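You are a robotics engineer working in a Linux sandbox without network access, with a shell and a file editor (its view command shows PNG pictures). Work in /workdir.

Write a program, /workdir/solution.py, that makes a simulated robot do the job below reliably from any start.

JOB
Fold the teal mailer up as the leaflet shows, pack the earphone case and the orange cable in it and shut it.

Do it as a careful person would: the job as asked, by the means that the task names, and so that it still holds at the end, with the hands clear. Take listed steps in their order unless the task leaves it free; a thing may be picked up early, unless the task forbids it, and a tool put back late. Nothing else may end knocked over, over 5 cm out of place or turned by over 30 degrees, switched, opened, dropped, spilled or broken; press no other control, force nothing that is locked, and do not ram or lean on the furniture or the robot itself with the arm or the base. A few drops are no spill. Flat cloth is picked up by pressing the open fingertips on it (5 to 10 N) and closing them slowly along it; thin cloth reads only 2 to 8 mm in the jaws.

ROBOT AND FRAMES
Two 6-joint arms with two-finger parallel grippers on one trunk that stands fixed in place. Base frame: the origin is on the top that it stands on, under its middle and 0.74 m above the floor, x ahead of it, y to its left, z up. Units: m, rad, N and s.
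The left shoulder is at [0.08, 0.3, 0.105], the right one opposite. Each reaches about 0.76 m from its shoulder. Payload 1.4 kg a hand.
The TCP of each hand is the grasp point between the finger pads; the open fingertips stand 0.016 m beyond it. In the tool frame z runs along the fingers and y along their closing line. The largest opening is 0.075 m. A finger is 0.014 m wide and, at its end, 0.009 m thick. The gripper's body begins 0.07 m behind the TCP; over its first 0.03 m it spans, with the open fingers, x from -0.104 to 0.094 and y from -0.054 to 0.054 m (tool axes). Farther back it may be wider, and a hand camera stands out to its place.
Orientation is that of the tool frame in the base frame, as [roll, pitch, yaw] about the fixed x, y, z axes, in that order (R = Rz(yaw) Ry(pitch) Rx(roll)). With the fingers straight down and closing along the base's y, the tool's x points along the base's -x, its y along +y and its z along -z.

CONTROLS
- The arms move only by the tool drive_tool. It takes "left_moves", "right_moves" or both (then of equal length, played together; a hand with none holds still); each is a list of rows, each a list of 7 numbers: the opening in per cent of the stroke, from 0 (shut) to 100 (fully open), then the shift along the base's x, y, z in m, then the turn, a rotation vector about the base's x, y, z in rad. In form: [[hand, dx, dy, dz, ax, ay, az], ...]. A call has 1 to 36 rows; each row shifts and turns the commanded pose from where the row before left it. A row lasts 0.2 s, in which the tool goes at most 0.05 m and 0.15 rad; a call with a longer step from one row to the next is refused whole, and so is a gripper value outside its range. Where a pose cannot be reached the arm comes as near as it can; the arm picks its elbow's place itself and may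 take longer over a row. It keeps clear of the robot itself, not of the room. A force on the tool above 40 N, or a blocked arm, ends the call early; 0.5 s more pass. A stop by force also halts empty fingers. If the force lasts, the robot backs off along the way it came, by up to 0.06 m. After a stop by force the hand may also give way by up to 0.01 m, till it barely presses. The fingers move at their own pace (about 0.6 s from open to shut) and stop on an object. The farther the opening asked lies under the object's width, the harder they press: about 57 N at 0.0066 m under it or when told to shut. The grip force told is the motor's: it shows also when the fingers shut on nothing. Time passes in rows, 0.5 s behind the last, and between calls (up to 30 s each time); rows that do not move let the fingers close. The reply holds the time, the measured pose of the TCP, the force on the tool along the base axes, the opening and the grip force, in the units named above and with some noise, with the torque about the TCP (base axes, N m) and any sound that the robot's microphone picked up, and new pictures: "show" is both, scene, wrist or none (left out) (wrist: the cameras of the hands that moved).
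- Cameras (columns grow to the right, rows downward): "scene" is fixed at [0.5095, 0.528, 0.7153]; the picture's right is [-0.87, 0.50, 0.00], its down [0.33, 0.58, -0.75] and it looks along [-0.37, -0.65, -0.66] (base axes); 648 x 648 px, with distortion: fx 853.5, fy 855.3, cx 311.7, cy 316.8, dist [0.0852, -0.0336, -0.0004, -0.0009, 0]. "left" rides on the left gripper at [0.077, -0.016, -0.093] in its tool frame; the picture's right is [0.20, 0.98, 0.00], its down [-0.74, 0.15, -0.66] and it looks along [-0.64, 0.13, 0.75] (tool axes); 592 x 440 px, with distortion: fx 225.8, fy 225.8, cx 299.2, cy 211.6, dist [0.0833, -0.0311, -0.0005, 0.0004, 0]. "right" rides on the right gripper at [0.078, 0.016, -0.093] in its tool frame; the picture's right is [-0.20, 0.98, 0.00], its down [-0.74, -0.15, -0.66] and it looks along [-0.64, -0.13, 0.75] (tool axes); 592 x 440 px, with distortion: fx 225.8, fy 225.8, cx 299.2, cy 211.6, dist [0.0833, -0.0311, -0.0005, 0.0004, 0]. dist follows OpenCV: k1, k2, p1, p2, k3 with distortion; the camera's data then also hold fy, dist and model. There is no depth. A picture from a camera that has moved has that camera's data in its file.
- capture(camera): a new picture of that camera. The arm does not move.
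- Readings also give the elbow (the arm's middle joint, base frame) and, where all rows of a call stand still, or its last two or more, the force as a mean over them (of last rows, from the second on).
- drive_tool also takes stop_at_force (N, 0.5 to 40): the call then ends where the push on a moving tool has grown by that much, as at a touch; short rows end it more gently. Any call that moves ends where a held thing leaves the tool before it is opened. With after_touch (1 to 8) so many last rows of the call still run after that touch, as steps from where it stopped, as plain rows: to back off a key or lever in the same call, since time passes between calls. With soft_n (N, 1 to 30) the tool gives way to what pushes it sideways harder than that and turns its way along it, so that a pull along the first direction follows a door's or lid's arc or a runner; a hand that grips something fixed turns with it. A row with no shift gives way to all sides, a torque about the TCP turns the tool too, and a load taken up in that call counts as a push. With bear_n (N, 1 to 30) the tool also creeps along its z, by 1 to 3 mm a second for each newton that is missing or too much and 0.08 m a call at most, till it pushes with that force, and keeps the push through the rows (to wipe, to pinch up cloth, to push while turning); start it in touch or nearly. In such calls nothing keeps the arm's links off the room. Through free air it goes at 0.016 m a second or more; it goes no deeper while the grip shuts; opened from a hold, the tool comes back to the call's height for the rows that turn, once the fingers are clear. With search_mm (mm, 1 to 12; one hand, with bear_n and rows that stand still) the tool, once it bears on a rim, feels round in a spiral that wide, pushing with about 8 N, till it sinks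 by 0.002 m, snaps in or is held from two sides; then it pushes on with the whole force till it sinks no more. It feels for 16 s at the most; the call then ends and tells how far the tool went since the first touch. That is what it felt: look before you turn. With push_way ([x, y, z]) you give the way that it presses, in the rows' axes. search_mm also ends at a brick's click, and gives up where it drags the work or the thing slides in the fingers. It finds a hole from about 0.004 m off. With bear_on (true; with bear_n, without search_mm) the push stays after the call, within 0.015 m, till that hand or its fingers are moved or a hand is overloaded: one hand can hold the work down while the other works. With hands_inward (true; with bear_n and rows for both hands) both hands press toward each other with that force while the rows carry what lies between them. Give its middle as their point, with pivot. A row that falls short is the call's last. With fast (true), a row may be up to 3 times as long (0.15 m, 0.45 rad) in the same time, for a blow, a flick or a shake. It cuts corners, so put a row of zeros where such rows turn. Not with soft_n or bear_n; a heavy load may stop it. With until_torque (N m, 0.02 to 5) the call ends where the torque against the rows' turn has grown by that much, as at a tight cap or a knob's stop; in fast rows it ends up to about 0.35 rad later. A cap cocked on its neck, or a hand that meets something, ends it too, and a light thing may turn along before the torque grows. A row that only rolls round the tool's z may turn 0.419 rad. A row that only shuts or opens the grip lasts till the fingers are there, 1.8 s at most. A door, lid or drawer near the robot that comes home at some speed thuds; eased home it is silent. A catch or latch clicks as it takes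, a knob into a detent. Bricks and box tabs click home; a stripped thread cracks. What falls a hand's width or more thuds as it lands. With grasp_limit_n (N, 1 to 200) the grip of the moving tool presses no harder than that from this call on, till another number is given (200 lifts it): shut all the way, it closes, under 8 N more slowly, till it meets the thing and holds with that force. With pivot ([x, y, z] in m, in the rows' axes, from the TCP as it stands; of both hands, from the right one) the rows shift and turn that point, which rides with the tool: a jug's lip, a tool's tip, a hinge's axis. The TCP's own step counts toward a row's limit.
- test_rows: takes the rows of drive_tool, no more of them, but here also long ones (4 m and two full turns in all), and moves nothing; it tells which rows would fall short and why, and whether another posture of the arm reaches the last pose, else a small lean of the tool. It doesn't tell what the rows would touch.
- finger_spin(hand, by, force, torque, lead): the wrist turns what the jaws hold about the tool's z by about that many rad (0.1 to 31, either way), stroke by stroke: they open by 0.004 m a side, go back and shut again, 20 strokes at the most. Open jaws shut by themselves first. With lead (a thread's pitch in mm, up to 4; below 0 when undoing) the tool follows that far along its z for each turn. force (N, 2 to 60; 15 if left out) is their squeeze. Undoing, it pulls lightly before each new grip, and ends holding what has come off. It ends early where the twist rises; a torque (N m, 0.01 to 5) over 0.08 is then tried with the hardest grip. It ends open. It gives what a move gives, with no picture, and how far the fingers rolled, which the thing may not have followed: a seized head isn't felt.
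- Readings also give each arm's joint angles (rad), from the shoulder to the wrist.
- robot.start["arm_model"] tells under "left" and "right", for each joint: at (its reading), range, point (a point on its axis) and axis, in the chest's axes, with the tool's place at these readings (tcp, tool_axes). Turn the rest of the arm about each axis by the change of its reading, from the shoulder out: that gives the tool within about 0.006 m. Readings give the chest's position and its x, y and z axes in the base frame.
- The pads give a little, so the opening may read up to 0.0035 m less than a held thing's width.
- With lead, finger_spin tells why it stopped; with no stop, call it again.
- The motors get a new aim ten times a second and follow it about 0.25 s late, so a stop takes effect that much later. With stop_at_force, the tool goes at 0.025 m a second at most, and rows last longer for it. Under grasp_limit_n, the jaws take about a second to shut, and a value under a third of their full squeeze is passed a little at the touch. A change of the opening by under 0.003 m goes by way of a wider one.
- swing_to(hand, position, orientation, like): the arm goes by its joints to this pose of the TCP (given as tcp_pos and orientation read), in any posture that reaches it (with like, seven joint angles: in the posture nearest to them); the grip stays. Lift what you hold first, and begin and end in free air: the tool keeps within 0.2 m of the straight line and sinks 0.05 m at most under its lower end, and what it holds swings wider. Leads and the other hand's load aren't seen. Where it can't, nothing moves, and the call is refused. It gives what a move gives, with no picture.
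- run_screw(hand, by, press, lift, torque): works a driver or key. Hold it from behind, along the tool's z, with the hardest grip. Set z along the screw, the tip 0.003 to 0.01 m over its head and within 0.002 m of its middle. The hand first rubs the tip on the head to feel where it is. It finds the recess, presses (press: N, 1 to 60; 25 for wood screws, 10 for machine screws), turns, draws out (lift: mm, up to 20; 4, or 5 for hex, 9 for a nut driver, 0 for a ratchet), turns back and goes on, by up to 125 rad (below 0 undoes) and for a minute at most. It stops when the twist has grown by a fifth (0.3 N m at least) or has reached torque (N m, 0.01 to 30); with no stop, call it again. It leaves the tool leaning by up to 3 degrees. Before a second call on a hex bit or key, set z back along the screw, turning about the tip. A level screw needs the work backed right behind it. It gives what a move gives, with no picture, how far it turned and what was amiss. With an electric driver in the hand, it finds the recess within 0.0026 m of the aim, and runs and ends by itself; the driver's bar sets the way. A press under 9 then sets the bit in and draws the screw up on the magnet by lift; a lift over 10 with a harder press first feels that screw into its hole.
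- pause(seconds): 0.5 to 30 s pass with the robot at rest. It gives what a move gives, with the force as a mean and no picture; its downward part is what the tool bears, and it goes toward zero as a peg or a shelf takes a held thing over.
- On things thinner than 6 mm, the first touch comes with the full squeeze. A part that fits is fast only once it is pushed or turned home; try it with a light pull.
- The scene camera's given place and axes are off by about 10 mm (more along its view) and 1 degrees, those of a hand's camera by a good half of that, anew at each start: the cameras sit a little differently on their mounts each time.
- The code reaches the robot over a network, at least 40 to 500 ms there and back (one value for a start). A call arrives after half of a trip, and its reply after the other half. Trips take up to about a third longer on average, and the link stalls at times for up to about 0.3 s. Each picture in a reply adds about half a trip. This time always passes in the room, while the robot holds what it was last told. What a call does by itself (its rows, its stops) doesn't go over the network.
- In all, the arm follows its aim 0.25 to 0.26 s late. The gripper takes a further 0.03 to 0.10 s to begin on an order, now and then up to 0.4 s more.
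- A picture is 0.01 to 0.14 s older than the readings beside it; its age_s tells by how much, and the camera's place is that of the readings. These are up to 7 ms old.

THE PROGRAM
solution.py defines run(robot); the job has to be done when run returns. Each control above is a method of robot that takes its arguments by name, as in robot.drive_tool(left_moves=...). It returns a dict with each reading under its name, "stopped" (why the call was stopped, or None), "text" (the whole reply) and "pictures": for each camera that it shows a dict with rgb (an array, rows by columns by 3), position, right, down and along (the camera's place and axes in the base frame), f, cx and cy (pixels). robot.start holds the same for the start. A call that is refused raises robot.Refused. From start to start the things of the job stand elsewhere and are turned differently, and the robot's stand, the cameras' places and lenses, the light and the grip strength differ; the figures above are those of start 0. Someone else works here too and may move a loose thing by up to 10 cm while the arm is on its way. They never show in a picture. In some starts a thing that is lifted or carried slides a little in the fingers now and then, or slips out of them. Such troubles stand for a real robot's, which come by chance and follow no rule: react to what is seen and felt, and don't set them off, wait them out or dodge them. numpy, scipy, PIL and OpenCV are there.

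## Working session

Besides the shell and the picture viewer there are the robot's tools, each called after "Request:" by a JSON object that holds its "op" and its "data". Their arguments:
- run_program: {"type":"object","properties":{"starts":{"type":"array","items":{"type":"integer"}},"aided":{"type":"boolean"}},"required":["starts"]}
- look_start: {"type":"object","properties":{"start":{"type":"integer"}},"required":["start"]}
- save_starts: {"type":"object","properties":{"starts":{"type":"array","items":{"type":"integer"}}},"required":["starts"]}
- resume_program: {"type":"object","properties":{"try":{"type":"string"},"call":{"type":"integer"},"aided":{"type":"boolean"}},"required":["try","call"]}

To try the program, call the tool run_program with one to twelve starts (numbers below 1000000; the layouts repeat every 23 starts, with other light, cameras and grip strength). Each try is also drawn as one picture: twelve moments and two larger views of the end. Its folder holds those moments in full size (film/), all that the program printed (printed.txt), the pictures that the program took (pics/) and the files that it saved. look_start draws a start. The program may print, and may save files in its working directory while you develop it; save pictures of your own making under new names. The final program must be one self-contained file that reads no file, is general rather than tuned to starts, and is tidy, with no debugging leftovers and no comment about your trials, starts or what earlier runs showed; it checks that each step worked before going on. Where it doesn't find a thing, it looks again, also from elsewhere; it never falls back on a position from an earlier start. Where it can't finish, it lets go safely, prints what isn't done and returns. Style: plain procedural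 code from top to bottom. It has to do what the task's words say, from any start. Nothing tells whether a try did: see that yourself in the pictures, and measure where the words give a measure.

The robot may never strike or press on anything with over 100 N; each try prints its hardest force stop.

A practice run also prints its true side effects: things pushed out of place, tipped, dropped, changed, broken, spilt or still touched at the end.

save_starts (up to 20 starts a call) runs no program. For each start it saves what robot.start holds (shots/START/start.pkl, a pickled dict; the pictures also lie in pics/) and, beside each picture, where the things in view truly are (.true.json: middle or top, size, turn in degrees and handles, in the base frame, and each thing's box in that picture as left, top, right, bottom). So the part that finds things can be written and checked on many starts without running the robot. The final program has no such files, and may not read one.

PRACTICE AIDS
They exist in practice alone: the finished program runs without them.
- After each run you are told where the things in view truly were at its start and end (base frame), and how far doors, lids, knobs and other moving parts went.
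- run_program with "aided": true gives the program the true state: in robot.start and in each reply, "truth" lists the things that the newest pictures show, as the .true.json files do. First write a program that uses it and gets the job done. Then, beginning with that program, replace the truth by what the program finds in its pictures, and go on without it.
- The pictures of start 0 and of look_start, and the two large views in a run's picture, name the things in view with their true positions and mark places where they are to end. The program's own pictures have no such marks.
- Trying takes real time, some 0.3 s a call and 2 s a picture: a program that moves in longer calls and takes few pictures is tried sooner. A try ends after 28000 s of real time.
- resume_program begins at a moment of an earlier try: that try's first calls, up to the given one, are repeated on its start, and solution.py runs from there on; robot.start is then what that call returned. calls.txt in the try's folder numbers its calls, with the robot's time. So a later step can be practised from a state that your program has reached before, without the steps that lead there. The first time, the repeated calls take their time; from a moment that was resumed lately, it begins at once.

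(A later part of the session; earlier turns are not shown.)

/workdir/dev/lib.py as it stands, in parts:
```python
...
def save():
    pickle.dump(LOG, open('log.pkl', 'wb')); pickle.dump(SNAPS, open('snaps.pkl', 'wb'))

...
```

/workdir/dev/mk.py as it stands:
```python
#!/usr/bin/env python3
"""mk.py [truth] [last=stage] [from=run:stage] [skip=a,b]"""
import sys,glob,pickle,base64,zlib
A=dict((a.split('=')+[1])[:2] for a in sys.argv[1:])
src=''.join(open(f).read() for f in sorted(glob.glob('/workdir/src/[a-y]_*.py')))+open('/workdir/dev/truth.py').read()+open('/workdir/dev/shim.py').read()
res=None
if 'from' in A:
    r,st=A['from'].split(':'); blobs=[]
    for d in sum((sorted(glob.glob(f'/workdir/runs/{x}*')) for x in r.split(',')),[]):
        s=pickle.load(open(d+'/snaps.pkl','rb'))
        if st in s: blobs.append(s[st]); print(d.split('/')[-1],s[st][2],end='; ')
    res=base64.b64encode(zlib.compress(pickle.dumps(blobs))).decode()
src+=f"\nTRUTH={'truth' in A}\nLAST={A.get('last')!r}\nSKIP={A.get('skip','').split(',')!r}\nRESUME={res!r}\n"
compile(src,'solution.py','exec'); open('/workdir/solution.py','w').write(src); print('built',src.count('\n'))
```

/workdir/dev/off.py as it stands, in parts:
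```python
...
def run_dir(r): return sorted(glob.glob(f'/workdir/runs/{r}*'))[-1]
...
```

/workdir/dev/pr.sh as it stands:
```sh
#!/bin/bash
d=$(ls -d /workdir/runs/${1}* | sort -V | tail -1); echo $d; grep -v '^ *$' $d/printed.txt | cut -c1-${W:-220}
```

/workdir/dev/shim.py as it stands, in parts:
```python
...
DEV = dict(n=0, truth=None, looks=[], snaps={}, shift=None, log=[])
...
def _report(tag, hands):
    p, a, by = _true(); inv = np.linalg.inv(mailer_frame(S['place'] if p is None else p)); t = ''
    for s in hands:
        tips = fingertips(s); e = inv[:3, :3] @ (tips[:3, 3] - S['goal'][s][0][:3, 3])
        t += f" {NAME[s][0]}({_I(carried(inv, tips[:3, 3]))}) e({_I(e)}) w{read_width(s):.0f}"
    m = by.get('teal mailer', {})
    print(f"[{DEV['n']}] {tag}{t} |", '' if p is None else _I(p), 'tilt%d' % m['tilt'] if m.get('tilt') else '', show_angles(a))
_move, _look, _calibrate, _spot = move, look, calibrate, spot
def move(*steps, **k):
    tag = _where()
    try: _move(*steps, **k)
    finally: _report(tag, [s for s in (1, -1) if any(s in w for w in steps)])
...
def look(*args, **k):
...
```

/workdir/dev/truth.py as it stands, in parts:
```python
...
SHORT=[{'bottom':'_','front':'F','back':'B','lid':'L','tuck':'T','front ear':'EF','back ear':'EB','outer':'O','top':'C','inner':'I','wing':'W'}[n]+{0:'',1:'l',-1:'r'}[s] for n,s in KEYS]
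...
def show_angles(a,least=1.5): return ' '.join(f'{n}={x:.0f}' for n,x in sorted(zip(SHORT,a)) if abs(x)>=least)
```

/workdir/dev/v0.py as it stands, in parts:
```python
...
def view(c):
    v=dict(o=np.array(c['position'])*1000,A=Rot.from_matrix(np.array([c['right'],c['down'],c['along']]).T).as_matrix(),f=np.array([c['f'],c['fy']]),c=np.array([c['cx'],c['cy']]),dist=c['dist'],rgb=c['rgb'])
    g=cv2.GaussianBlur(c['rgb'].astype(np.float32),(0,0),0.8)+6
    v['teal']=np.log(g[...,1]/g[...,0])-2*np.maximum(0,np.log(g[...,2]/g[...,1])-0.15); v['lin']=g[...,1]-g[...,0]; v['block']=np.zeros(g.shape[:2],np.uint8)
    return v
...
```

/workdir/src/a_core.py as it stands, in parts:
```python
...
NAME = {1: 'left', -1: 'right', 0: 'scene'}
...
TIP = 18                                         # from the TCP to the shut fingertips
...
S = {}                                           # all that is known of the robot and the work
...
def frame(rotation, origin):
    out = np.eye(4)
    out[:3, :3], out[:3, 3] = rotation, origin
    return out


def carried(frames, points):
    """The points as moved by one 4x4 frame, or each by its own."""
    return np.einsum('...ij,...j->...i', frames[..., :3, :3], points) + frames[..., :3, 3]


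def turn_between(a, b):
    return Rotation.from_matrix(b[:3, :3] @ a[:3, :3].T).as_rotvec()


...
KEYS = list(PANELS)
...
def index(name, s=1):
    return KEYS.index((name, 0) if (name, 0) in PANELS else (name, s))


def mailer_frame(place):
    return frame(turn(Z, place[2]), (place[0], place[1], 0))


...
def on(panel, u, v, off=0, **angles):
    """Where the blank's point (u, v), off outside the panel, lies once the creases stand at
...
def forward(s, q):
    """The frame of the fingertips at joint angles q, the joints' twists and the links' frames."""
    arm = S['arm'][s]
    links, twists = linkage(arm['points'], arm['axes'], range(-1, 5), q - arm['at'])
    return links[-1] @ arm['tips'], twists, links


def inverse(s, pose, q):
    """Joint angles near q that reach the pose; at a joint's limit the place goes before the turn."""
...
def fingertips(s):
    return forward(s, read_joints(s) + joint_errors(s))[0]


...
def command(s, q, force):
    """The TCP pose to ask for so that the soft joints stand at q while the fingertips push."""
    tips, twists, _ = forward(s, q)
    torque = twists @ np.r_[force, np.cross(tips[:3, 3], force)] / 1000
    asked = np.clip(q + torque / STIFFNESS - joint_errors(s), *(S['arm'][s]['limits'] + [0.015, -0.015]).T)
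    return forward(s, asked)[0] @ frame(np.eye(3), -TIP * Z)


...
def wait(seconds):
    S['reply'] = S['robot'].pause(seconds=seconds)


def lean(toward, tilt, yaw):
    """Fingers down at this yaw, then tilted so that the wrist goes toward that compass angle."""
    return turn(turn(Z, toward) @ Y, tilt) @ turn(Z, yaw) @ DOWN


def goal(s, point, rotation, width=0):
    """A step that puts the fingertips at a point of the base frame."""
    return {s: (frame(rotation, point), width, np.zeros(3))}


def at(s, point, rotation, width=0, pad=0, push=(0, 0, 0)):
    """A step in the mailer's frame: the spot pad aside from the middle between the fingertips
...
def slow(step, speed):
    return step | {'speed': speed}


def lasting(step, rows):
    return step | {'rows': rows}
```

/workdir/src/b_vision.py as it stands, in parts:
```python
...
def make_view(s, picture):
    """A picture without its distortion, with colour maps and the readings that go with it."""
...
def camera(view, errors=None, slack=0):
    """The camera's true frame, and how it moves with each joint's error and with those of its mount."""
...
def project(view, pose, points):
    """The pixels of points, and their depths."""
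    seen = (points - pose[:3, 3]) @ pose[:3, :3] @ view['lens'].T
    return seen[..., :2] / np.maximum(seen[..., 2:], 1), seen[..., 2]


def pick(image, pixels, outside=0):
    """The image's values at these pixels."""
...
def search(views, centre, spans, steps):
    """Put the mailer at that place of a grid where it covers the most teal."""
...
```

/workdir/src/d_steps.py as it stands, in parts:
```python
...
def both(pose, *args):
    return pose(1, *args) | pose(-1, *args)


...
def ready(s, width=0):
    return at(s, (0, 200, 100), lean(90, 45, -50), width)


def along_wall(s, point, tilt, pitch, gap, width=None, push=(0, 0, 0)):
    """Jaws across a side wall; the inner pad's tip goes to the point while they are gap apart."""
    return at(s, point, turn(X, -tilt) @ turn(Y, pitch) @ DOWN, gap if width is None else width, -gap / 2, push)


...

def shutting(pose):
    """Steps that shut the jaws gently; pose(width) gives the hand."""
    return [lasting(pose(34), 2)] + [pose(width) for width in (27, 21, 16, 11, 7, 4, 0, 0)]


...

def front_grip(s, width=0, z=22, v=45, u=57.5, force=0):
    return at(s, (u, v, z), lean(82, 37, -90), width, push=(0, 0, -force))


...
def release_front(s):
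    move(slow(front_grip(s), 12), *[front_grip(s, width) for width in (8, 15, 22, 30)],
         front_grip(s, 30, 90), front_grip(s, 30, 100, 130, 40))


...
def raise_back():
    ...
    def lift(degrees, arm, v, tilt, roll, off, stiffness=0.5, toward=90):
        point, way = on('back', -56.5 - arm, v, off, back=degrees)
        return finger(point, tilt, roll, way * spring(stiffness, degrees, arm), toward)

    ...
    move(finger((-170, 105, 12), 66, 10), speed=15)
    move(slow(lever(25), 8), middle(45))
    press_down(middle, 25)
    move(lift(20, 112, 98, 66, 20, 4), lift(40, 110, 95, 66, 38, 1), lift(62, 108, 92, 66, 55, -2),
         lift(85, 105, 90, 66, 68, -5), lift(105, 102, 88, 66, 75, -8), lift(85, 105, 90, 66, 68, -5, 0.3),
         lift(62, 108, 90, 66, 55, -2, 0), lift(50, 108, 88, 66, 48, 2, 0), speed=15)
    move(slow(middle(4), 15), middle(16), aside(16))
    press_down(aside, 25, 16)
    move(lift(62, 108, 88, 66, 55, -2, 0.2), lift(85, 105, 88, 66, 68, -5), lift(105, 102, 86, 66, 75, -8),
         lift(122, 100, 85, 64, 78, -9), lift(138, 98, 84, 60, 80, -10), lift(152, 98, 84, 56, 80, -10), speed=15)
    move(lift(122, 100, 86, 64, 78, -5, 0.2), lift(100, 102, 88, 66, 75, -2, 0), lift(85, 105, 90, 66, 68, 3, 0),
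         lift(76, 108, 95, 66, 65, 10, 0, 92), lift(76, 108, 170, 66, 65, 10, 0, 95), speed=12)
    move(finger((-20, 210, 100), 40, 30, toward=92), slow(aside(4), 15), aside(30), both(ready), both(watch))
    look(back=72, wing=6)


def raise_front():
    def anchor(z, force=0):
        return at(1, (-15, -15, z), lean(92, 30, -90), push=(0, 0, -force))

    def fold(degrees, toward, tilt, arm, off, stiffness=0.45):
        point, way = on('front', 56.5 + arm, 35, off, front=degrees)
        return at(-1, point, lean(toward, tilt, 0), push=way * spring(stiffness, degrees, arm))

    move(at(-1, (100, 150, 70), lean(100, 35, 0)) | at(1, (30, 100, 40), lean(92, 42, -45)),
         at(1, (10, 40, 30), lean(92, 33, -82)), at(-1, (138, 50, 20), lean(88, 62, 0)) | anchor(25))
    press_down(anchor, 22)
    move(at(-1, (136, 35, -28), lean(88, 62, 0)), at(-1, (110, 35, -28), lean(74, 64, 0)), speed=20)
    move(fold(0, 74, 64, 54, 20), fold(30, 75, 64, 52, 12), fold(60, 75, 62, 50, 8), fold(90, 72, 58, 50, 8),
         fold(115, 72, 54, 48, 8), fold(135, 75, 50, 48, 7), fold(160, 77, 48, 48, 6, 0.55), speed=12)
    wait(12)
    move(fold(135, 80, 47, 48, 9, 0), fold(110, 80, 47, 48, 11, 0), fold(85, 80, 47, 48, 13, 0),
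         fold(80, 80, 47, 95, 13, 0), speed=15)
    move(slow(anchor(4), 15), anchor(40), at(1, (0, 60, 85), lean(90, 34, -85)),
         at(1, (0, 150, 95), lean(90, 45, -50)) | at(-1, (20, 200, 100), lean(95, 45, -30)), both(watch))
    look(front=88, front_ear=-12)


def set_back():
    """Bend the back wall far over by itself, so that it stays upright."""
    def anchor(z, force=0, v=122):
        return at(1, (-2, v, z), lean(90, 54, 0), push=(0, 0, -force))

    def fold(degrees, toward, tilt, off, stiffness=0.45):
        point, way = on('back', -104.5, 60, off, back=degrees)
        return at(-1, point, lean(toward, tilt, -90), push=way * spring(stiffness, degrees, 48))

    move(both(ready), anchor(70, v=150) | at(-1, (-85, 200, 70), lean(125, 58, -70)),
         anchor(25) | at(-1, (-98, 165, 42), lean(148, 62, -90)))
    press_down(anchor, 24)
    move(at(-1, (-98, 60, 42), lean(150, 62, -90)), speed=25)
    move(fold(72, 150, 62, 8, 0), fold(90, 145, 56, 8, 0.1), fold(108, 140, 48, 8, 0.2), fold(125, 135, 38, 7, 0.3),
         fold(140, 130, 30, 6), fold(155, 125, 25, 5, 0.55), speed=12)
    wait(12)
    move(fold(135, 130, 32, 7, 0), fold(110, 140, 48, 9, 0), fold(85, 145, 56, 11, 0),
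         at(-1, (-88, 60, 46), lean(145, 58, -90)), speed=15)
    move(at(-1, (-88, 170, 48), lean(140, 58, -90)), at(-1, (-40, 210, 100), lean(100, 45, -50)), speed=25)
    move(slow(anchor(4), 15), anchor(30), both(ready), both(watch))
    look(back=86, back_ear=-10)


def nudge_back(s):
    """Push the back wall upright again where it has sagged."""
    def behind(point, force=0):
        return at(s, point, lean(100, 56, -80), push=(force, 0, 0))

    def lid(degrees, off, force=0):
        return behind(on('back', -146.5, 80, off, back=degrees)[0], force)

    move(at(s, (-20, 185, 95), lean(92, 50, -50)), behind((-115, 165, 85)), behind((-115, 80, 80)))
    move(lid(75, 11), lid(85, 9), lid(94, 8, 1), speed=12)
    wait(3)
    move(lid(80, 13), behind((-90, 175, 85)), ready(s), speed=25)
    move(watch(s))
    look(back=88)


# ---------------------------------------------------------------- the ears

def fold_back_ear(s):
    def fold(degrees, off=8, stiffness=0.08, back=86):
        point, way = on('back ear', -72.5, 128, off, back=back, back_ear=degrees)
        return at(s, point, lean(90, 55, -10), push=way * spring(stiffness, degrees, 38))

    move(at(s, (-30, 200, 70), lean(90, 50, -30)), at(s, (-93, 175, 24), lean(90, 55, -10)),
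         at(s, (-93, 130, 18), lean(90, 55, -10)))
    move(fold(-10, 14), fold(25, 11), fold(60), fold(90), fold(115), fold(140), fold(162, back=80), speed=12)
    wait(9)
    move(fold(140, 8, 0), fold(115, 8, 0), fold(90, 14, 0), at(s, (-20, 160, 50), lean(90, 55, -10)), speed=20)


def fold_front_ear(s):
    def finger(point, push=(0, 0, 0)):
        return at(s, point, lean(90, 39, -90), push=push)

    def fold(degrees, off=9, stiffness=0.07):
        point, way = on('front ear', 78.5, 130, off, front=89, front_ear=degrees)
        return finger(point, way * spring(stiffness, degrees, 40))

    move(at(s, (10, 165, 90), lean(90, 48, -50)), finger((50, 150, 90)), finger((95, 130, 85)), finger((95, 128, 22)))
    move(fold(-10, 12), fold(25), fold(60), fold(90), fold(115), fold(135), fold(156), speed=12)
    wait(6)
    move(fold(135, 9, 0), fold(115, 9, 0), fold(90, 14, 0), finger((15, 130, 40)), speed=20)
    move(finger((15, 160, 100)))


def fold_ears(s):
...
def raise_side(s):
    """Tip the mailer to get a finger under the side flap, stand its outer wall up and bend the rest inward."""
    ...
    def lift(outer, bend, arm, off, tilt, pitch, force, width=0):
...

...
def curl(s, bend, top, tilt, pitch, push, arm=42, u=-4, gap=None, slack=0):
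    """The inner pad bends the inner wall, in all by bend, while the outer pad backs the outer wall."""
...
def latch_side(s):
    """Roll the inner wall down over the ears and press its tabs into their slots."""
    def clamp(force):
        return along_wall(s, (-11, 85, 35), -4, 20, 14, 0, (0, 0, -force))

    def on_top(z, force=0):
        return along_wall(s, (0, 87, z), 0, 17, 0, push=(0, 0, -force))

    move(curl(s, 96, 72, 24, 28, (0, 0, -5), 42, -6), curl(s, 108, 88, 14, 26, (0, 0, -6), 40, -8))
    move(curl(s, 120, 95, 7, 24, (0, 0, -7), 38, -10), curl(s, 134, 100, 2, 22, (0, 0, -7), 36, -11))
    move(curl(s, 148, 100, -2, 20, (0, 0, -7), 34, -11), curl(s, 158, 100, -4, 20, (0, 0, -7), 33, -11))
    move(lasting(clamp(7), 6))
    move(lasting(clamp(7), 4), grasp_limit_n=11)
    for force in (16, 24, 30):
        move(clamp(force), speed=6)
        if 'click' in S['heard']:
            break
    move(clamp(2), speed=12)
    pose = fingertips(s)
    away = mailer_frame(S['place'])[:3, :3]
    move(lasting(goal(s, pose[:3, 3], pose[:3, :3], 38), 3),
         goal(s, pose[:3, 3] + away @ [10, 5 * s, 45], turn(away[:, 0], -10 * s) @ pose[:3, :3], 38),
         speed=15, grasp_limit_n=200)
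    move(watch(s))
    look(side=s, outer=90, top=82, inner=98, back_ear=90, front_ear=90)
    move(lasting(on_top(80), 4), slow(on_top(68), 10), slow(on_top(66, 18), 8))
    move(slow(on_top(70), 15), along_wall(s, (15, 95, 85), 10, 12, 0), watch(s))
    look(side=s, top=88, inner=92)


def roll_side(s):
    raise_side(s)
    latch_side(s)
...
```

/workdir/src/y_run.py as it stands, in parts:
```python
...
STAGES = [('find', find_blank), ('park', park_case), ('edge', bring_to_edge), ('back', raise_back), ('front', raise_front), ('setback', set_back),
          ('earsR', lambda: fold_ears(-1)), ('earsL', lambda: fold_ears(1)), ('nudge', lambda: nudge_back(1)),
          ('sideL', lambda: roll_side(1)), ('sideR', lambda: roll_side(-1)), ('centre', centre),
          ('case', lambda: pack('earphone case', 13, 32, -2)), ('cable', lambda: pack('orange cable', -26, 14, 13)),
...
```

View /tmp/a.png

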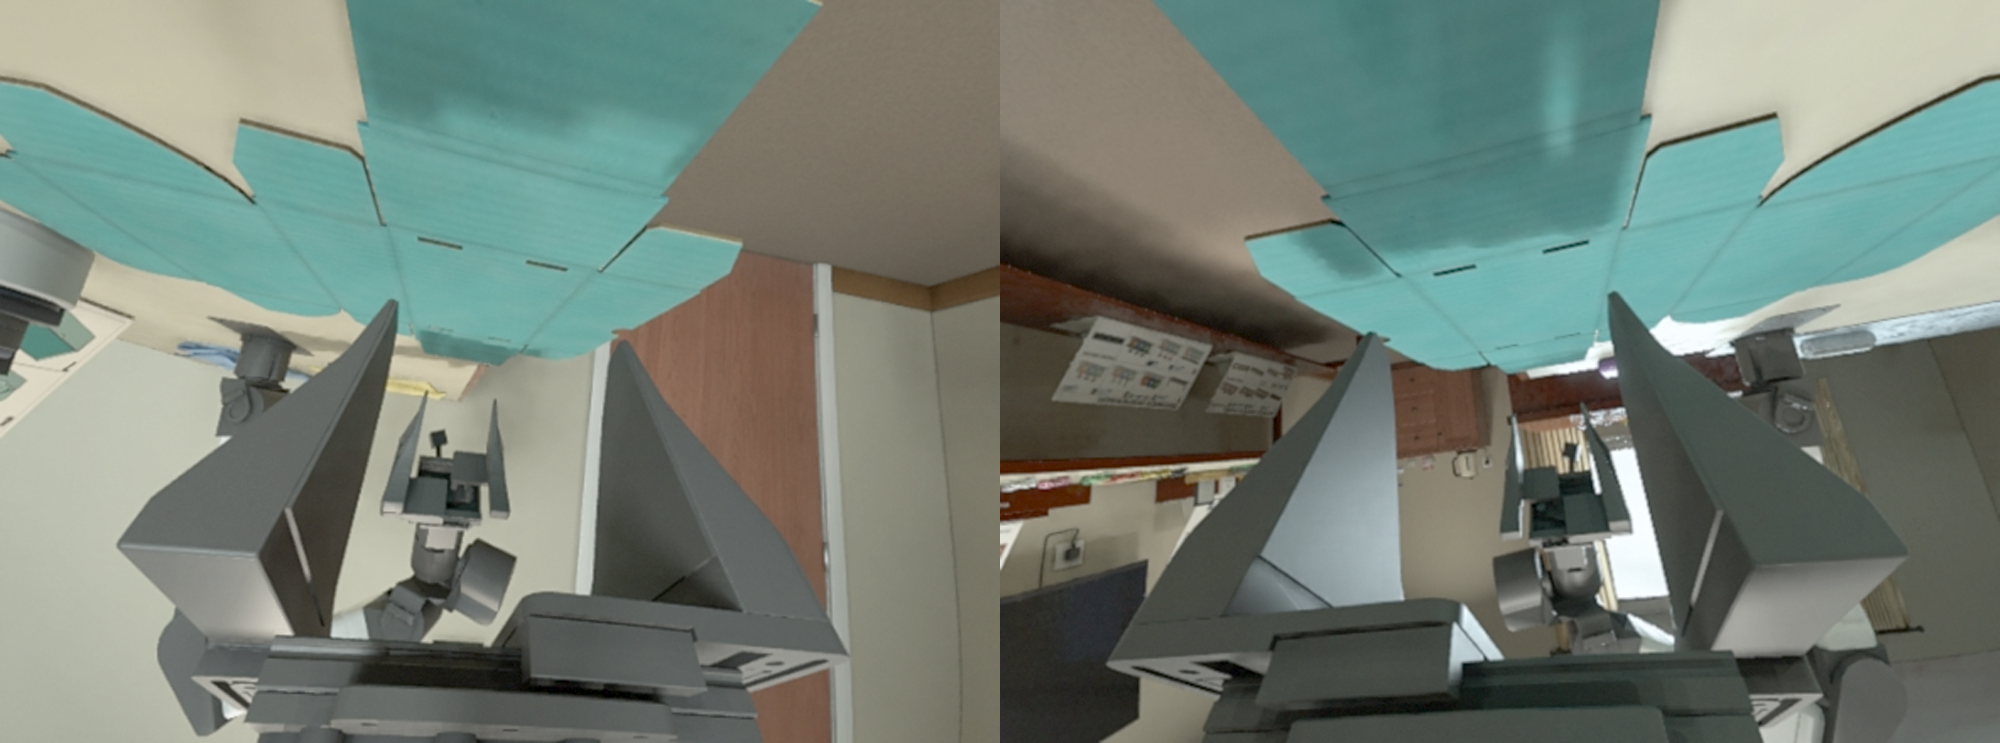

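```bash
cd /workdir; cat >> dev/off.py <<'EOF'
def load(run): return pickle.load(open(run_dir(run)+'/looks.pkl','rb'))
def restore(l,state=True):
    if state: S.update(__import__('copy').deepcopy(l['state']))
    S['reply']=l['reply']
    return [make_view(s,{**p,'rgb':cv2.imdecode(p['rgb'],-1)}) for s,p in l['raw']]
def rectify(view,T,u,v,k=6,z=3):
    g=np.moveaxis(np.mgrid[u[0]:u[1]:1/k,v[0]:v[1]:1/k],0,-1); P=carried(T,np.dstack([g,np.full(g.shape[:2],z)]))
    px=project(view,camera(view)[0],P)[0]
    return (255*(np.clip(np.dstack([pick(c,px) for c in view['rgb']])-6,0,255)/255)**0.6).astype(np.uint8)
EOF
cat > /tmp/t.py <<'EOF'
exec(open('/workdir/dev/off.py').read())
L=load('075_start9')
ims=[]
for i,k,v in ((5,0,(170,250)),(10,0,(170,250)),(6,0,(50,130)),(9,0,(50,130))):
    S.update(L[11]['state']); vs=restore(L[i],False)
    T=mailer_frame([326.8,29.4,-0.3])
    im=rectify(vs[k],T,(-60,60),v)
    for x in range(0,80,10): cv2.line(im,(6*x,0),(6*x,30),(255,0,0))
    for x in range(0,120,10): cv2.line(im,(0,6*x),(30,6*x),(255,0,0))
    ims.append(im)
Image.fromarray(np.hstack(ims)).save('/tmp/a.png')
EOF
python3 /tmp/t.py
```

```text
(no output)
```

View /tmp/a.png

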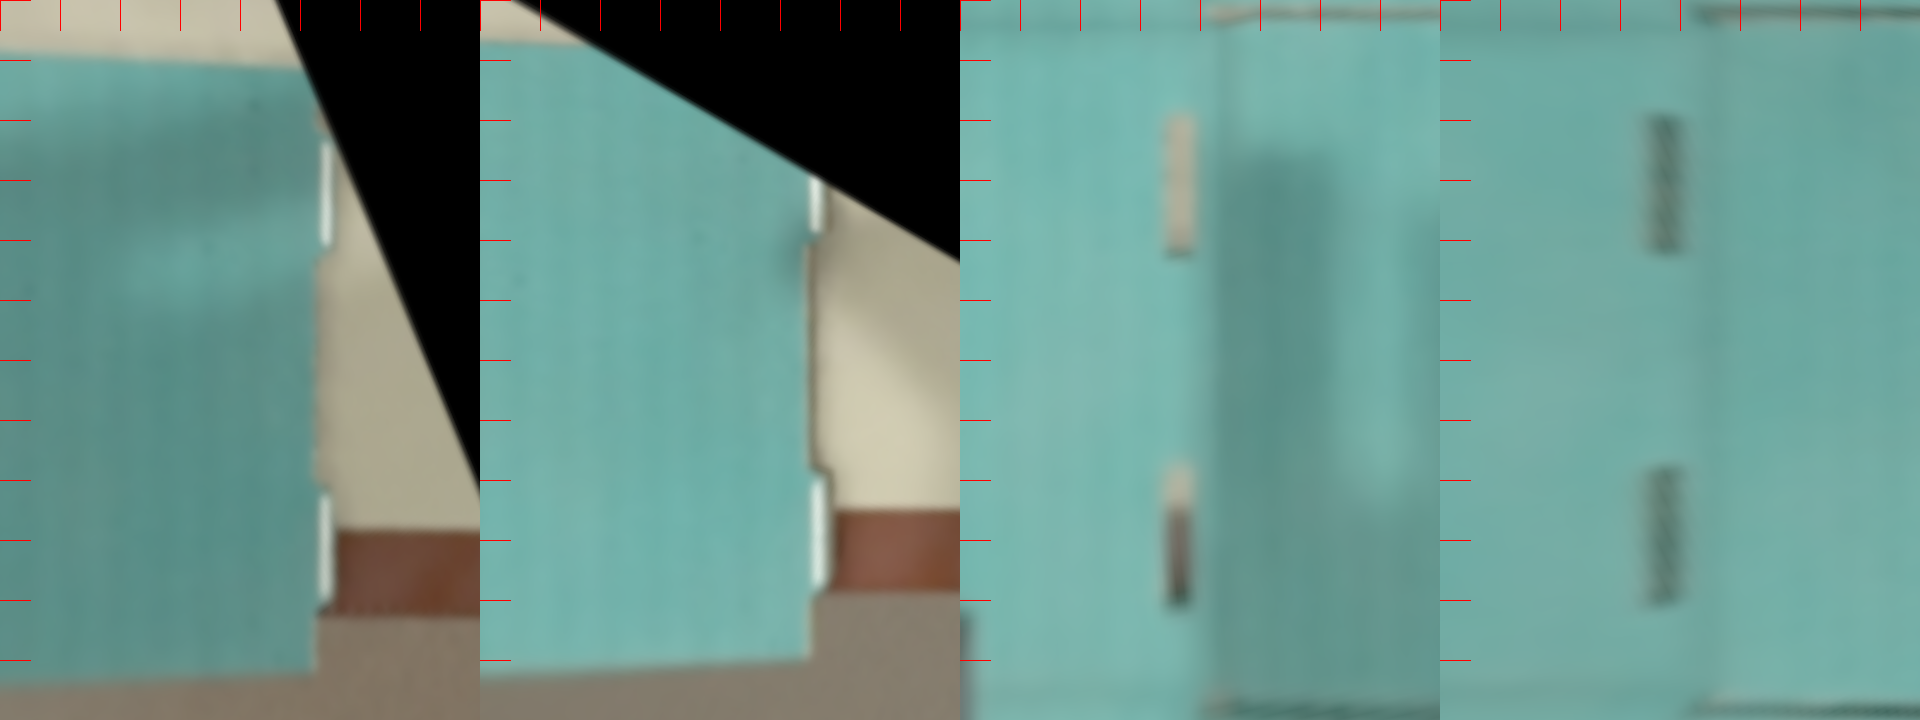

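```bash
cd /workdir; cat > /tmp/t.py <<'EOF'
exec(open('/workdir/dev/off.py').read())
L=load('075_start9')
for li,s in ((19,1),(24,-1)):
    restore(L[li]); S['place']=L[li]['true'][0]; print(S['place'], np.degrees(S['arm'][s]['limits']).T)
    q=S['posture'][s]
    cl=lambda force:along_wall(s, (-11, 85, 35), -4, 20, 14, 0, (0, 0, -force))
    for st in (curl(s, 96, 72, 24, 28, (0, 0, -5), 42, -6), curl(s, 108, 88, 14, 26, (0, 0, -6), 40, -8),curl(s, 120, 95, 7, 24, (0, 0, -7), 38, -10), curl(s, 134, 100, 2, 22, (0, 0, -7), 36, -11),curl(s, 148, 100, -2, 20, (0, 0, -7), 34, -11), curl(s, 158, 100, -4, 20, (0, 0, -7), 33, -11),cl(7),cl(16),cl(30),along_wall(s, (0, 87, 66), 0, 17, 0, push=(0, 0, -18))):
        pose,w,f=st[s]; q=inverse(s,pose,q); t=forward(s,q)[0]; inv=np.linalg.inv(mailer_frame(S['place']))
        c=command(s,q,f)@frame(np.eye(3),TIP*Z); c0=command(s,q,0*f)@frame(np.eye(3),TIP*Z)
        print(np.degrees(q).round(), carried(inv,pose[:3,3]),'w%.0f'%w,'miss',t[:3,3]-pose[:3,3],np.degrees(turn_between(pose,t)),'ff',inv[:3,:3]@(c-c0)[:3,3])
EOF
python3 /tmp/t.py
```

```text
[298.5  18.5  13.6] [[-148.  -88.    2.  -88.    2. -118.]
 [ 173.  118.  175.   88.  178.  118.]]
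[ 22.  25. 100.  68.  56.  25.] [-6.  69.8 52.6] w55 miss [-0.  0.  0.] [-0. -0.  0.] ff [  8.2   5.2 -15.8]
[25. 26. 97. 71. 64. 32.] [-8.  71.3 48. ] w48 miss [-0.  0. -0.] [-0. -0.  0.] ff [ 10.7   4.1 -17.2]
[28. 27. 95. 73. 69. 37.] [-10.   73.8  43.6] w42 miss [-0.  0. -0.] [-0. -0.  0.] ff [ 12.9   2.5 -18.8]
[29. 27. 94. 74. 74. 40.] [-11.   77.2  38.8] w35 miss [-0.  0. -0.] [-0. -0.  0.] ff [ 13.    0.6 -18. ]
[31. 28. 93. 75. 78. 43.] [-11.   81.5  35.8] w29 miss [-0.  0. -0.] [-0. -0.  0.] ff [ 12.8  -1.1 -17.3]
[31. 28. 93. 76. 79. 44.] [-11.   84.8  34.1] w24 miss [-0.  0.  0.] [ 0.  0. -0.] ff [ 13.2  -2.1 -17.4]
[30. 27. 94. 76. 79. 43.] [-11.   92.   35.5] w0 miss [-0.  0. -0.] [-0. -0.  0.] ff [ 13.4  -2.3 -17.2]
[30. 27. 94. 76. 79. 43.] [-11.   92.   35.5] w0 miss [-0.  0. -0.] [-0. -0.  0.] ff [ 30.7  -5.1 -38.3]
[30. 27. 94. 76. 79. 43.] [-11.   92.   35.5] w0 miss [-0.  0. -0.] [-0. -0.  0.] ff [ 57.8  -9.3 -69. ]
[29. 23. 91. 78. 79. 42.] [ 0. 87. 66.] w0 miss [-0.  0. -0.] [-0. -0.  0.] ff [ 30.6  -0.2 -40.8]
[302.3 -18.5 -13.4] [[-148.  -88.    2.  -88.    2. -118.]
 [ 173.  118.  175.   88.  178.  118.]]
[22. 25. 99. 68. 56. 25.] [ -6.  -69.8  52.6] w55 miss [-0. -0. -0.] [ 0. -0. -0.] ff [  8.2  -4.7 -16.3]
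[25. 27. 95. 71. 64. 32.] [ -8.  -71.3  48. ] w48 miss [-0. -0. -0.] [ 0. -0. -0.] ff [ 10.7  -3.6 -17.7]
[27. 27. 93. 74. 70. 37.] [-10.  -73.8  43.6] w42 miss [-0. -0. -0.] [ 0. -0. -0.] ff [ 12.9  -2.1 -19.3]
[29. 28. 93. 75. 74. 40.] [-11.  -77.2  38.8] w35 miss [-0. -0. -0.] [ 0. -0. -0.] ff [ 12.9  -0.2 -18.4]
[30. 28. 92. 76. 78. 43.] [-11.  -81.5  35.8] w29 miss [-0. -0. -0.] [ 0. -0. -0.] ff [ 12.8   1.4 -17.6]
[31. 29. 91. 77. 79. 43.] [-11.  -84.8  34.1] w24 miss [-0. -0.  0.] [-0.  0.  0.] ff [ 13.2   2.4 -17.7]
[30. 28. 93. 77. 79. 42.] [-11.  -92.   35.5] w0 miss [-0. -0. -0.] [ 0. -0. -0.] ff [ 13.4   2.5 -17.4]
[30. 28. 93. 77. 79. 42.] [-11.  -92.   35.5] w0 miss [-0. -0. -0.] [ 0. -0. -0.] ff [ 30.7   5.7 -38.9]
[30. 28. 93. 77. 79. 42.] [-11.  -92.   35.5] w0 miss [-0. -0. -0.] [ 0. -0. -0.] ff [ 57.7  10.4 -70.1]
[29. 24. 89. 79. 79. 41.] [  0. -87.  66.] w0 miss [-0. -0. -0.] [ 0. -0. -0.] ff [ 30.6   0.9 -41.8]
```

```bash
cd /workdir; for s in 9 16 4; do grep -v '^ *$' runs/075_start$s/printed.txt | python3 -c "
import sys,re
last={}
for l in sys.stdin:
    for k in ('Wr','Wl'):
        m=re.search(k+r'=(-?\d+)',l)
        if m and abs(int(m[1])-last.get(k,0))>3: print(k,m[1],l[:28].strip(),end=' | '); last[k]=int(m[1])
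print()"; done; dev/pr.sh 075_start9 | tail -12 | cut -c1-160; grep "raise_front:12\|set_back:13" runs/075*/printed.txt | cut -c1-170
```

```text
Wr 11 [61] press_down:2 l(5,64,-2) | Wr 52 [65] raise_back:27 r(56,-85, | Wr 24 [66] raise_back:29 r(-66,-16 | Wr 19 [88] set_back:16 r(-89,-60,4 | Wr 92 [196] raise_side:21 l(57,47, | Wr 79 [197] raise_side:23 r(0,-74, | Wr 65 [215] latch_side:23 r(24,-17 | 
Wr 9 [63] press_down:2 l(5,62,-1) | Wr 54 [67] raise_back:27 r(58,-83, | Wr 25 [68] raise_back:29 r(-62,-16 | Wr 20 [90] set_back:16 r(-92,-59,4 | 
Wr 10 [62] press_down:2 l(7,62,-1) | Wr 54 [66] raise_back:27 r(61,-85, | Wr 26 [67] raise_back:29 r(-63,-16 | Wr 21 [89] set_back:16 r(-88,-60,4 | 
[214] latch_side:20 r(7,-99,73) e(1,-2,-4) w38 | 307,-9,-13  B=85 Cl=87 Cr=70 EBr=90 EFl=89 EFr=90 F=84 Ir=109 Ol=90 Or=90 Wr=78
[215] latch_side:23 r(24,-173,123) e(2,1,-2) w75 | 305,-11,-14  B=85 Cl=87 Cr=70 EBl=89 EBr=90 EFl=89 EFr=90 F=84 Il=92 Ir=109 Ol=90 Or=90 Wr=65
[219] LOOK latch_side:24 305,-11,-14 B=85 Cl=87 Cr=70 EBl=89 EBr=90 EFl=89 EFr=90 F=84 Il=92 Ir=109 Ol=90 Or=90 Wr=65
[220] latch_side:25 r(7,-88,63) e(7,-1,-3) w0 | 305,-11,-14  B=85 Cl=87 Cr=70 EBr=90 EFr=90 F=84 Ir=109 Ol=90 Or=90 Wr=65
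[221] latch_side:26 r(21,-166,123) e(1,-1,-2) w75 | 305,-11,-14  B=85 Cl=87 Cr=70 EBl=89 EBr=90 EFl=89 EFr=90 F=84 Il=92 Ir=109 Ol=90 Or=90 Wr=65
[225] LOOK latch_side:27 305,-11,-14 B=85 Cl=87 Cr=70 EBl=89 EBr=90 EFl=89 EFr=90 F=84 Il=92 Ir=109 Ol=90 Or=90 Wr=65
== centre 225
[226] grip_front:1 l(58,44,23) e(0,-1,1) w2 | 304,-10,-15  B=85 Cl=87 Cr=70 EBl=89 EFl=90 EFr=90 F=85 Il=92 Ir=109 Ol=90 Or=90 Wr=65
[227] carry:6 l(59,45,23) e(0,-2,1) w2 r(29,-165,123) e(2,-1,-2) w75 | 300,-1,-1  B=85 Cl=87 Cr=70 EBl=89 EFl=90 EFr=90 F=86 Il=92 Ir=109 Ol=90 Or=90 Wr=65
[228] release_front:1 l(42,130,99) e(2,-1,-1) w30 | 300,-1,-1  B=85 Cl=87 Cr=70 EBl=89 EBr=90 EFl=90 EFr=90 F=85 Il=92 Ir=109 Ol=90 Or=90 Wr=65
[229] centre:4 l(19,165,123) e(0,-1,-2) w75 r(29,-165,124) e(3,-1,-1) w75 | 300,-1,-1  B=85 Cl=87 Cr=70 EBl=89 EBr=90 EFl=90 EFr=90 F=85 Il=92 Ir=109 Ol=90 Or=9
[233] LOOK centre:5 300,-1,-1 B=85 Cl=87 Cr=70 EBl=89 EBr=90 EFl=90 EFr=90 F=85 Il=92 Ir=109 Ol=90 Or=90 Wr=65
runs/075_start16/printed.txt:[77] raise_front:12 r(24,-36,25) e(10,-1,0) w0 | 353,23,1  B=71 EFl=-18 EFr=-18 F=144 Wr=25
runs/075_start16/printed.txt:[88] set_back:13 r(-23,-65,30) e(-4,-5,2) w0 | 355,23,2  B=142 EBl=-9 EBr=-9 EFl=-17 EFr=-17 F=88 Wr=25
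runs/075_start4/printed.txt:[76] raise_front:12 r(25,-37,23) e(11,-2,-2) w0 | 348,27,0  B=72 EFl=-18 EFr=-18 F=144 L=2 Wr=26
runs/075_start4/printed.txt:[87] set_back:13 r(-19,-65,28) e(-3,-5,1) w0 | 348,27,0  B=142 EBl=-8 EBr=-8 EFl=-19 EFr=-18 F=89 Wr=26
runs/075_start9/printed.txt:[75] raise_front:12 r(25,-37,23) e(11,-2,-2) w0 | 331,29,1  B=72 EFl=-17 EFr=-17 F=143 L=3 Wr=24
runs/075_start9/printed.txt:[86] set_back:13 r(-22,-64,27) e(-5,-4,0) w0 | 331,29,1  B=141 EBl=-8 EBr=-8 EFl=-15 EFr=-15 F=88 L=2 Wr=24
```

```bash
cd /workdir; grep -h "fold_back_ear:[567]" runs/075*/printed.txt | cut -c1-150; grep -h "grip_front" runs/075_start9/printed.txt | cut -c1-150 | head -3; S=0.9 C=3 python3 dev/sheet.py @075_start9 'film/*' >/dev/null; ls runs/075_start9/film
```

```text
[99] fold_back_ear:5 r(-83,-136,19) e(1,-1,1) w0 | 352,23,0  B=86 EBl=-14 EBr=-14 EFl=-17 EFr=-17 F=85 Wr=20
[100] fold_back_ear:7 r(-32,-66,22) e(2,-5,1) w0 | 353,25,0  B=84 EBr=139 EFl=-17 EFr=-12 F=85 Wr=20
[116] fold_back_ear:5 l(-91,137,17) e(-1,3,-1) w0 | 354,24,2  B=83 EBl=-14 EBr=82 EFr=93 F=85
[117] fold_back_ear:7 l(-48,62,20) e(-11,0,-1) w0 | 355,22,3  B=71 EBl=165 EBr=82 EFl=-15 EFr=93 F=86
[98] fold_back_ear:5 r(-86,-137,17) e(0,-3,-1) w0 | 346,29,-2  B=86 EBl=-13 EBr=-13 EFl=-19 F=85 Wr=21
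[99] fold_back_ear:7 r(-46,-60,18) e(-10,1,-3) w0 | 348,30,-2  B=74 EBl=-13 EBr=167 EFl=-19 EFr=-17 F=86 Wr=21
[115] fold_back_ear:5 l(-88,134,18) e(0,1,0) w0 | 342,29,0  B=75 EBl=-13 EBr=99 EFr=98 F=85
[116] fold_back_ear:7 l(-45,61,21) e(-10,-1,0) w0 | 343,27,0  B=70 EBl=159 EBr=99 EFl=-18 EFr=98 F=86
[97] fold_back_ear:5 r(-87,-134,16) e(1,-1,-2) w0 | 329,30,0  B=86 EBl=-12 EBr=-13 EFl=-15 F=85 Wr=19
[98] fold_back_ear:7 r(-32,-66,20) e(5,-5,0) w0 | 331,33,0 tilt1 B=83 EBr=136 EFl=-15 EFr=-12 F=87 L=2 Wr=19
[114] fold_back_ear:5 l(-86,140,17) e(1,4,-1) w0 | 328,30,2  B=81 EBl=-12 EBr=80 EFr=98 F=85
[115] fold_back_ear:7 l(-38,64,21) e(-3,3,1) w0 | 329,29,2  B=75 EBl=147 EBr=80 EFl=-11 EFr=98 F=85
[95] grip_front:1 l(60,48,23) e(0,3,1) w2 | 329,30,0  B=86 EBl=-12 EFl=-15 EFr=-15 F=85 Wr=19
[112] grip_front:1 r(59,-44,20) e(0,1,-2) w2 | 328,31,1  B=81 EBr=80 EFl=-15 EFr=98 F=85
[138] grip_front:1 r(59,-44,21) e(0,1,-1) w3 | 342,7,-1  B=85 EBl=90 EBr=80 EFl=96 EFr=98 F=85 Wr=19
00_0s.png
01_36s.png
02_56s.png
03_95s.png
04_129s.png
05_193s.png
06_231s.png
07_309s.png
08_351s.png
09_424s.png
10_459s.png
11_485s.png
```

```bash
cd /workdir; python3 - <<'EOF'
p='/workdir/src/d_steps.py'; t=open(p).read()
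def rep(a,b,n=1):
    global t
    assert t.count(a)>=1,a
    t=t.replace(a,b)
rep('''def shutting(pose):''','''def push_home(s, step):
    """Push ever harder, until the fingertips have come to the step's goal."""
    pose, width, push = step[s]
    for share in (0.4, 0.7, 1, 1.3, 1.6):
        move(step | {s: (pose, width, share * push)}, speed=12)
        if (pose[:3, 3] - fingertips(s)[:3, 3]) @ push < 2 * np.linalg.norm(push):
            break


def shutting(pose):''')
rep("""lift(85, 105, 88, 66, 68, -5), lift(105, 102, 86, 66, 75, -8),
         lift(122, 100, 85, 64, 78, -9), lift(138, 98, 84, 60, 80, -10), lift(152, 98, 84, 56, 80, -10), speed=15)
    move(lift(122, 100, 86, 64, 78, -5, 0.2), lift(100, 102, 88, 66, 75, -2, 0), lift(85, 105, 90, 66, 68, 3, 0),""",
"""lift(85, 105, 80, 66, 68, -5), lift(105, 102, 74, 66, 75, -8),
         lift(122, 100, 70, 64, 78, -9), lift(138, 98, 70, 60, 80, -10), lift(152, 98, 70, 56, 80, -10), speed=15)
    move(lift(122, 100, 72, 64, 78, -5, 0.2), lift(100, 102, 76, 66, 75, -2, 0), lift(85, 105, 80, 66, 68, 3, 0),""")
rep("lift(62, 108, 88, 66, 55, -2, 0.2)","lift(62, 108, 84, 66, 55, -2, 0.2)")
rep("""fold(135, 75, 50, 48, 7), fold(160, 77, 48, 48, 6, 0.55), speed=12)
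    wait(12)""","""fold(135, 75, 50, 48, 7), fold(155, 77, 48, 50, 6, 0.5), speed=12)
    push_home(-1, fold(164, 77, 48, 50, 4, 0.8))
    wait(10)""")
rep("""fold(140, 130, 30, 6), fold(155, 125, 25, 5, 0.55), speed=12)
    wait(12)""","""fold(140, 130, 30, 6), fold(155, 125, 25, 5, 0.55), fold(172, 122, 22, 5, 0.6), speed=12)
    wait(10)""")
rep("look(back=86, back_ear=-10)","look(back=94, back_ear=-10, lid=-8)")
rep("look(front=88, front_ear=-12)","look(front=94, front_ear=-15)")
a=t.index("def nudge_back(s):"); b=t.index("# ---------------------------------------------------------------- the ears")
t=t[:a]+'''def nudge_back(s):
    """Push the back wall upright again, while the other hand holds the front wall."""
    def fold(degrees, toward, tilt, off, force=0):
        point, way = on('back', -104.5, 60, off, back=degrees)
        return at(s, point, lean(toward, tilt, -90), push=force * way) | front_grip(-s, against=0.7 * force)

    move(ready(s), at(s, (-85, 200, 70), lean(125, 58, -70)), at(s, (-98, 165, 42), lean(148, 62, -90)))
    move(at(s, (-98, 60, 42), lean(150, 62, -90)), slow(fold(80, 150, 60, 8), 12), slow(fold(94, 146, 56, 7, 5), 10), speed=25)
    wait(3)
    move(fold(85, 146, 56, 11), at(s, (-88, 60, 46), lean(145, 58, -90)), speed=15)
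    move(at(s, (-88, 170, 48), lean(140, 58, -90)), at(s, (-40, 210, 100), lean(100, 45, -50)), speed=25)


'''+t[b:]
rep("""def front_grip(s, width=0, z=22, v=45, u=57.5, force=0):
    return at(s, (u, v, z), lean(82, 37, -90), width, push=(0, 0, -force))""","""def front_grip(s, width=0, z=22, v=45, u=57.5, force=0, against=0):
    return at(s, (u, v, z), lean(82, 37, -90), width, push=(-against, 0, -force))""")
rep("""fold(115), fold(140), fold(162, back=80), speed=12)
    wait(9)""","""fold(115), fold(138), speed=12)
    push_home(s, fold(162, 5, 0.1, 80))
    wait(8)""")
rep("""fold(115), fold(135), fold(156), speed=12)
    wait(6)""","""fold(115), fold(135), speed=12)
    push_home(s, fold(156, 6))
    wait(7)""")
rep("""    fold_front_ear(s)
    release_front(-s)
    move(both(watch))
    look(side=s, back=78, back_ear=95, front_ear=98)""","""    fold_front_ear(s)
    if s < 0:
        nudge_back(s)
    release_front(-s)
    move(both(watch))
    look(side=s, back=85, back_ear=92, front_ear=92)""")
rep("""    move(lasting(clamp(7), 6))
    move(lasting(clamp(7), 4), grasp_limit_n=11)
    for force in (16, 24, 30):
        move(clamp(force), speed=6)
        if 'click' in S['heard']:
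            break
""","""    move(lasting(clamp(7), 6), grasp_limit_n=30)
    for squeeze in (14, 10, 7, 5):
        move(lasting(clamp(22), 3), speed=8, grasp_limit_n=squeeze)
        if 'click' in S['heard']:
            break
""")
rep("""slow(on_top(66, 18), 8))
""","""slow(on_top(66, 18), 8))
    move(on_top(66, 28), speed=8)
""")
open(p,'w').write(t)
p='/workdir/src/y_run.py'; t=open(p).read()
rep("""('earsR', lambda: fold_ears(-1)), ('earsL', lambda: fold_ears(1)), ('nudge', lambda: nudge_back(1)),
          ('sideL', lambda: roll_side(1)), ('sideR', lambda: roll_side(-1)),""","""('earsL', lambda: fold_ears(1)), ('earsR', lambda: fold_ears(-1)),
          ('sideR', lambda: raise_side(-1)), ('latchR', lambda: latch_side(-1)), ('sideL', lambda: raise_side(1)), ('latchL', lambda: latch_side(1)),""")
open(p,'w').write(t)
p='/workdir/dev/shim.py'; t=open(p).read()
rep("""    m = by.get('teal mailer', {})
""","""    m = by.get('teal mailer', {})
    if 'latch' in tag and hands: t += ' g%.0f sum%.1f' % (S['reply'][NAME[hands[0]] + '_grasp_force'], sum(a[index(k, hands[0])] for k in ('outer', 'top', 'inner')))
""")
rep("""show_angles(a))
_move,""","""_changed(a))
def _changed(a):
    last = DEV.setdefault('shown', np.zeros(len(KEYS))); new = np.abs(a - last) >= 1.5; last[new] = a[new]
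    return ' '.join(f'{n}={x:.0f}' for n, x, k in sorted(zip(SHORT, a, new)) if k)
_move,""")
open(p,'w').write(t)
EOF
python3 dev/mk.py truth last=centre
```

```text
built 1260
```

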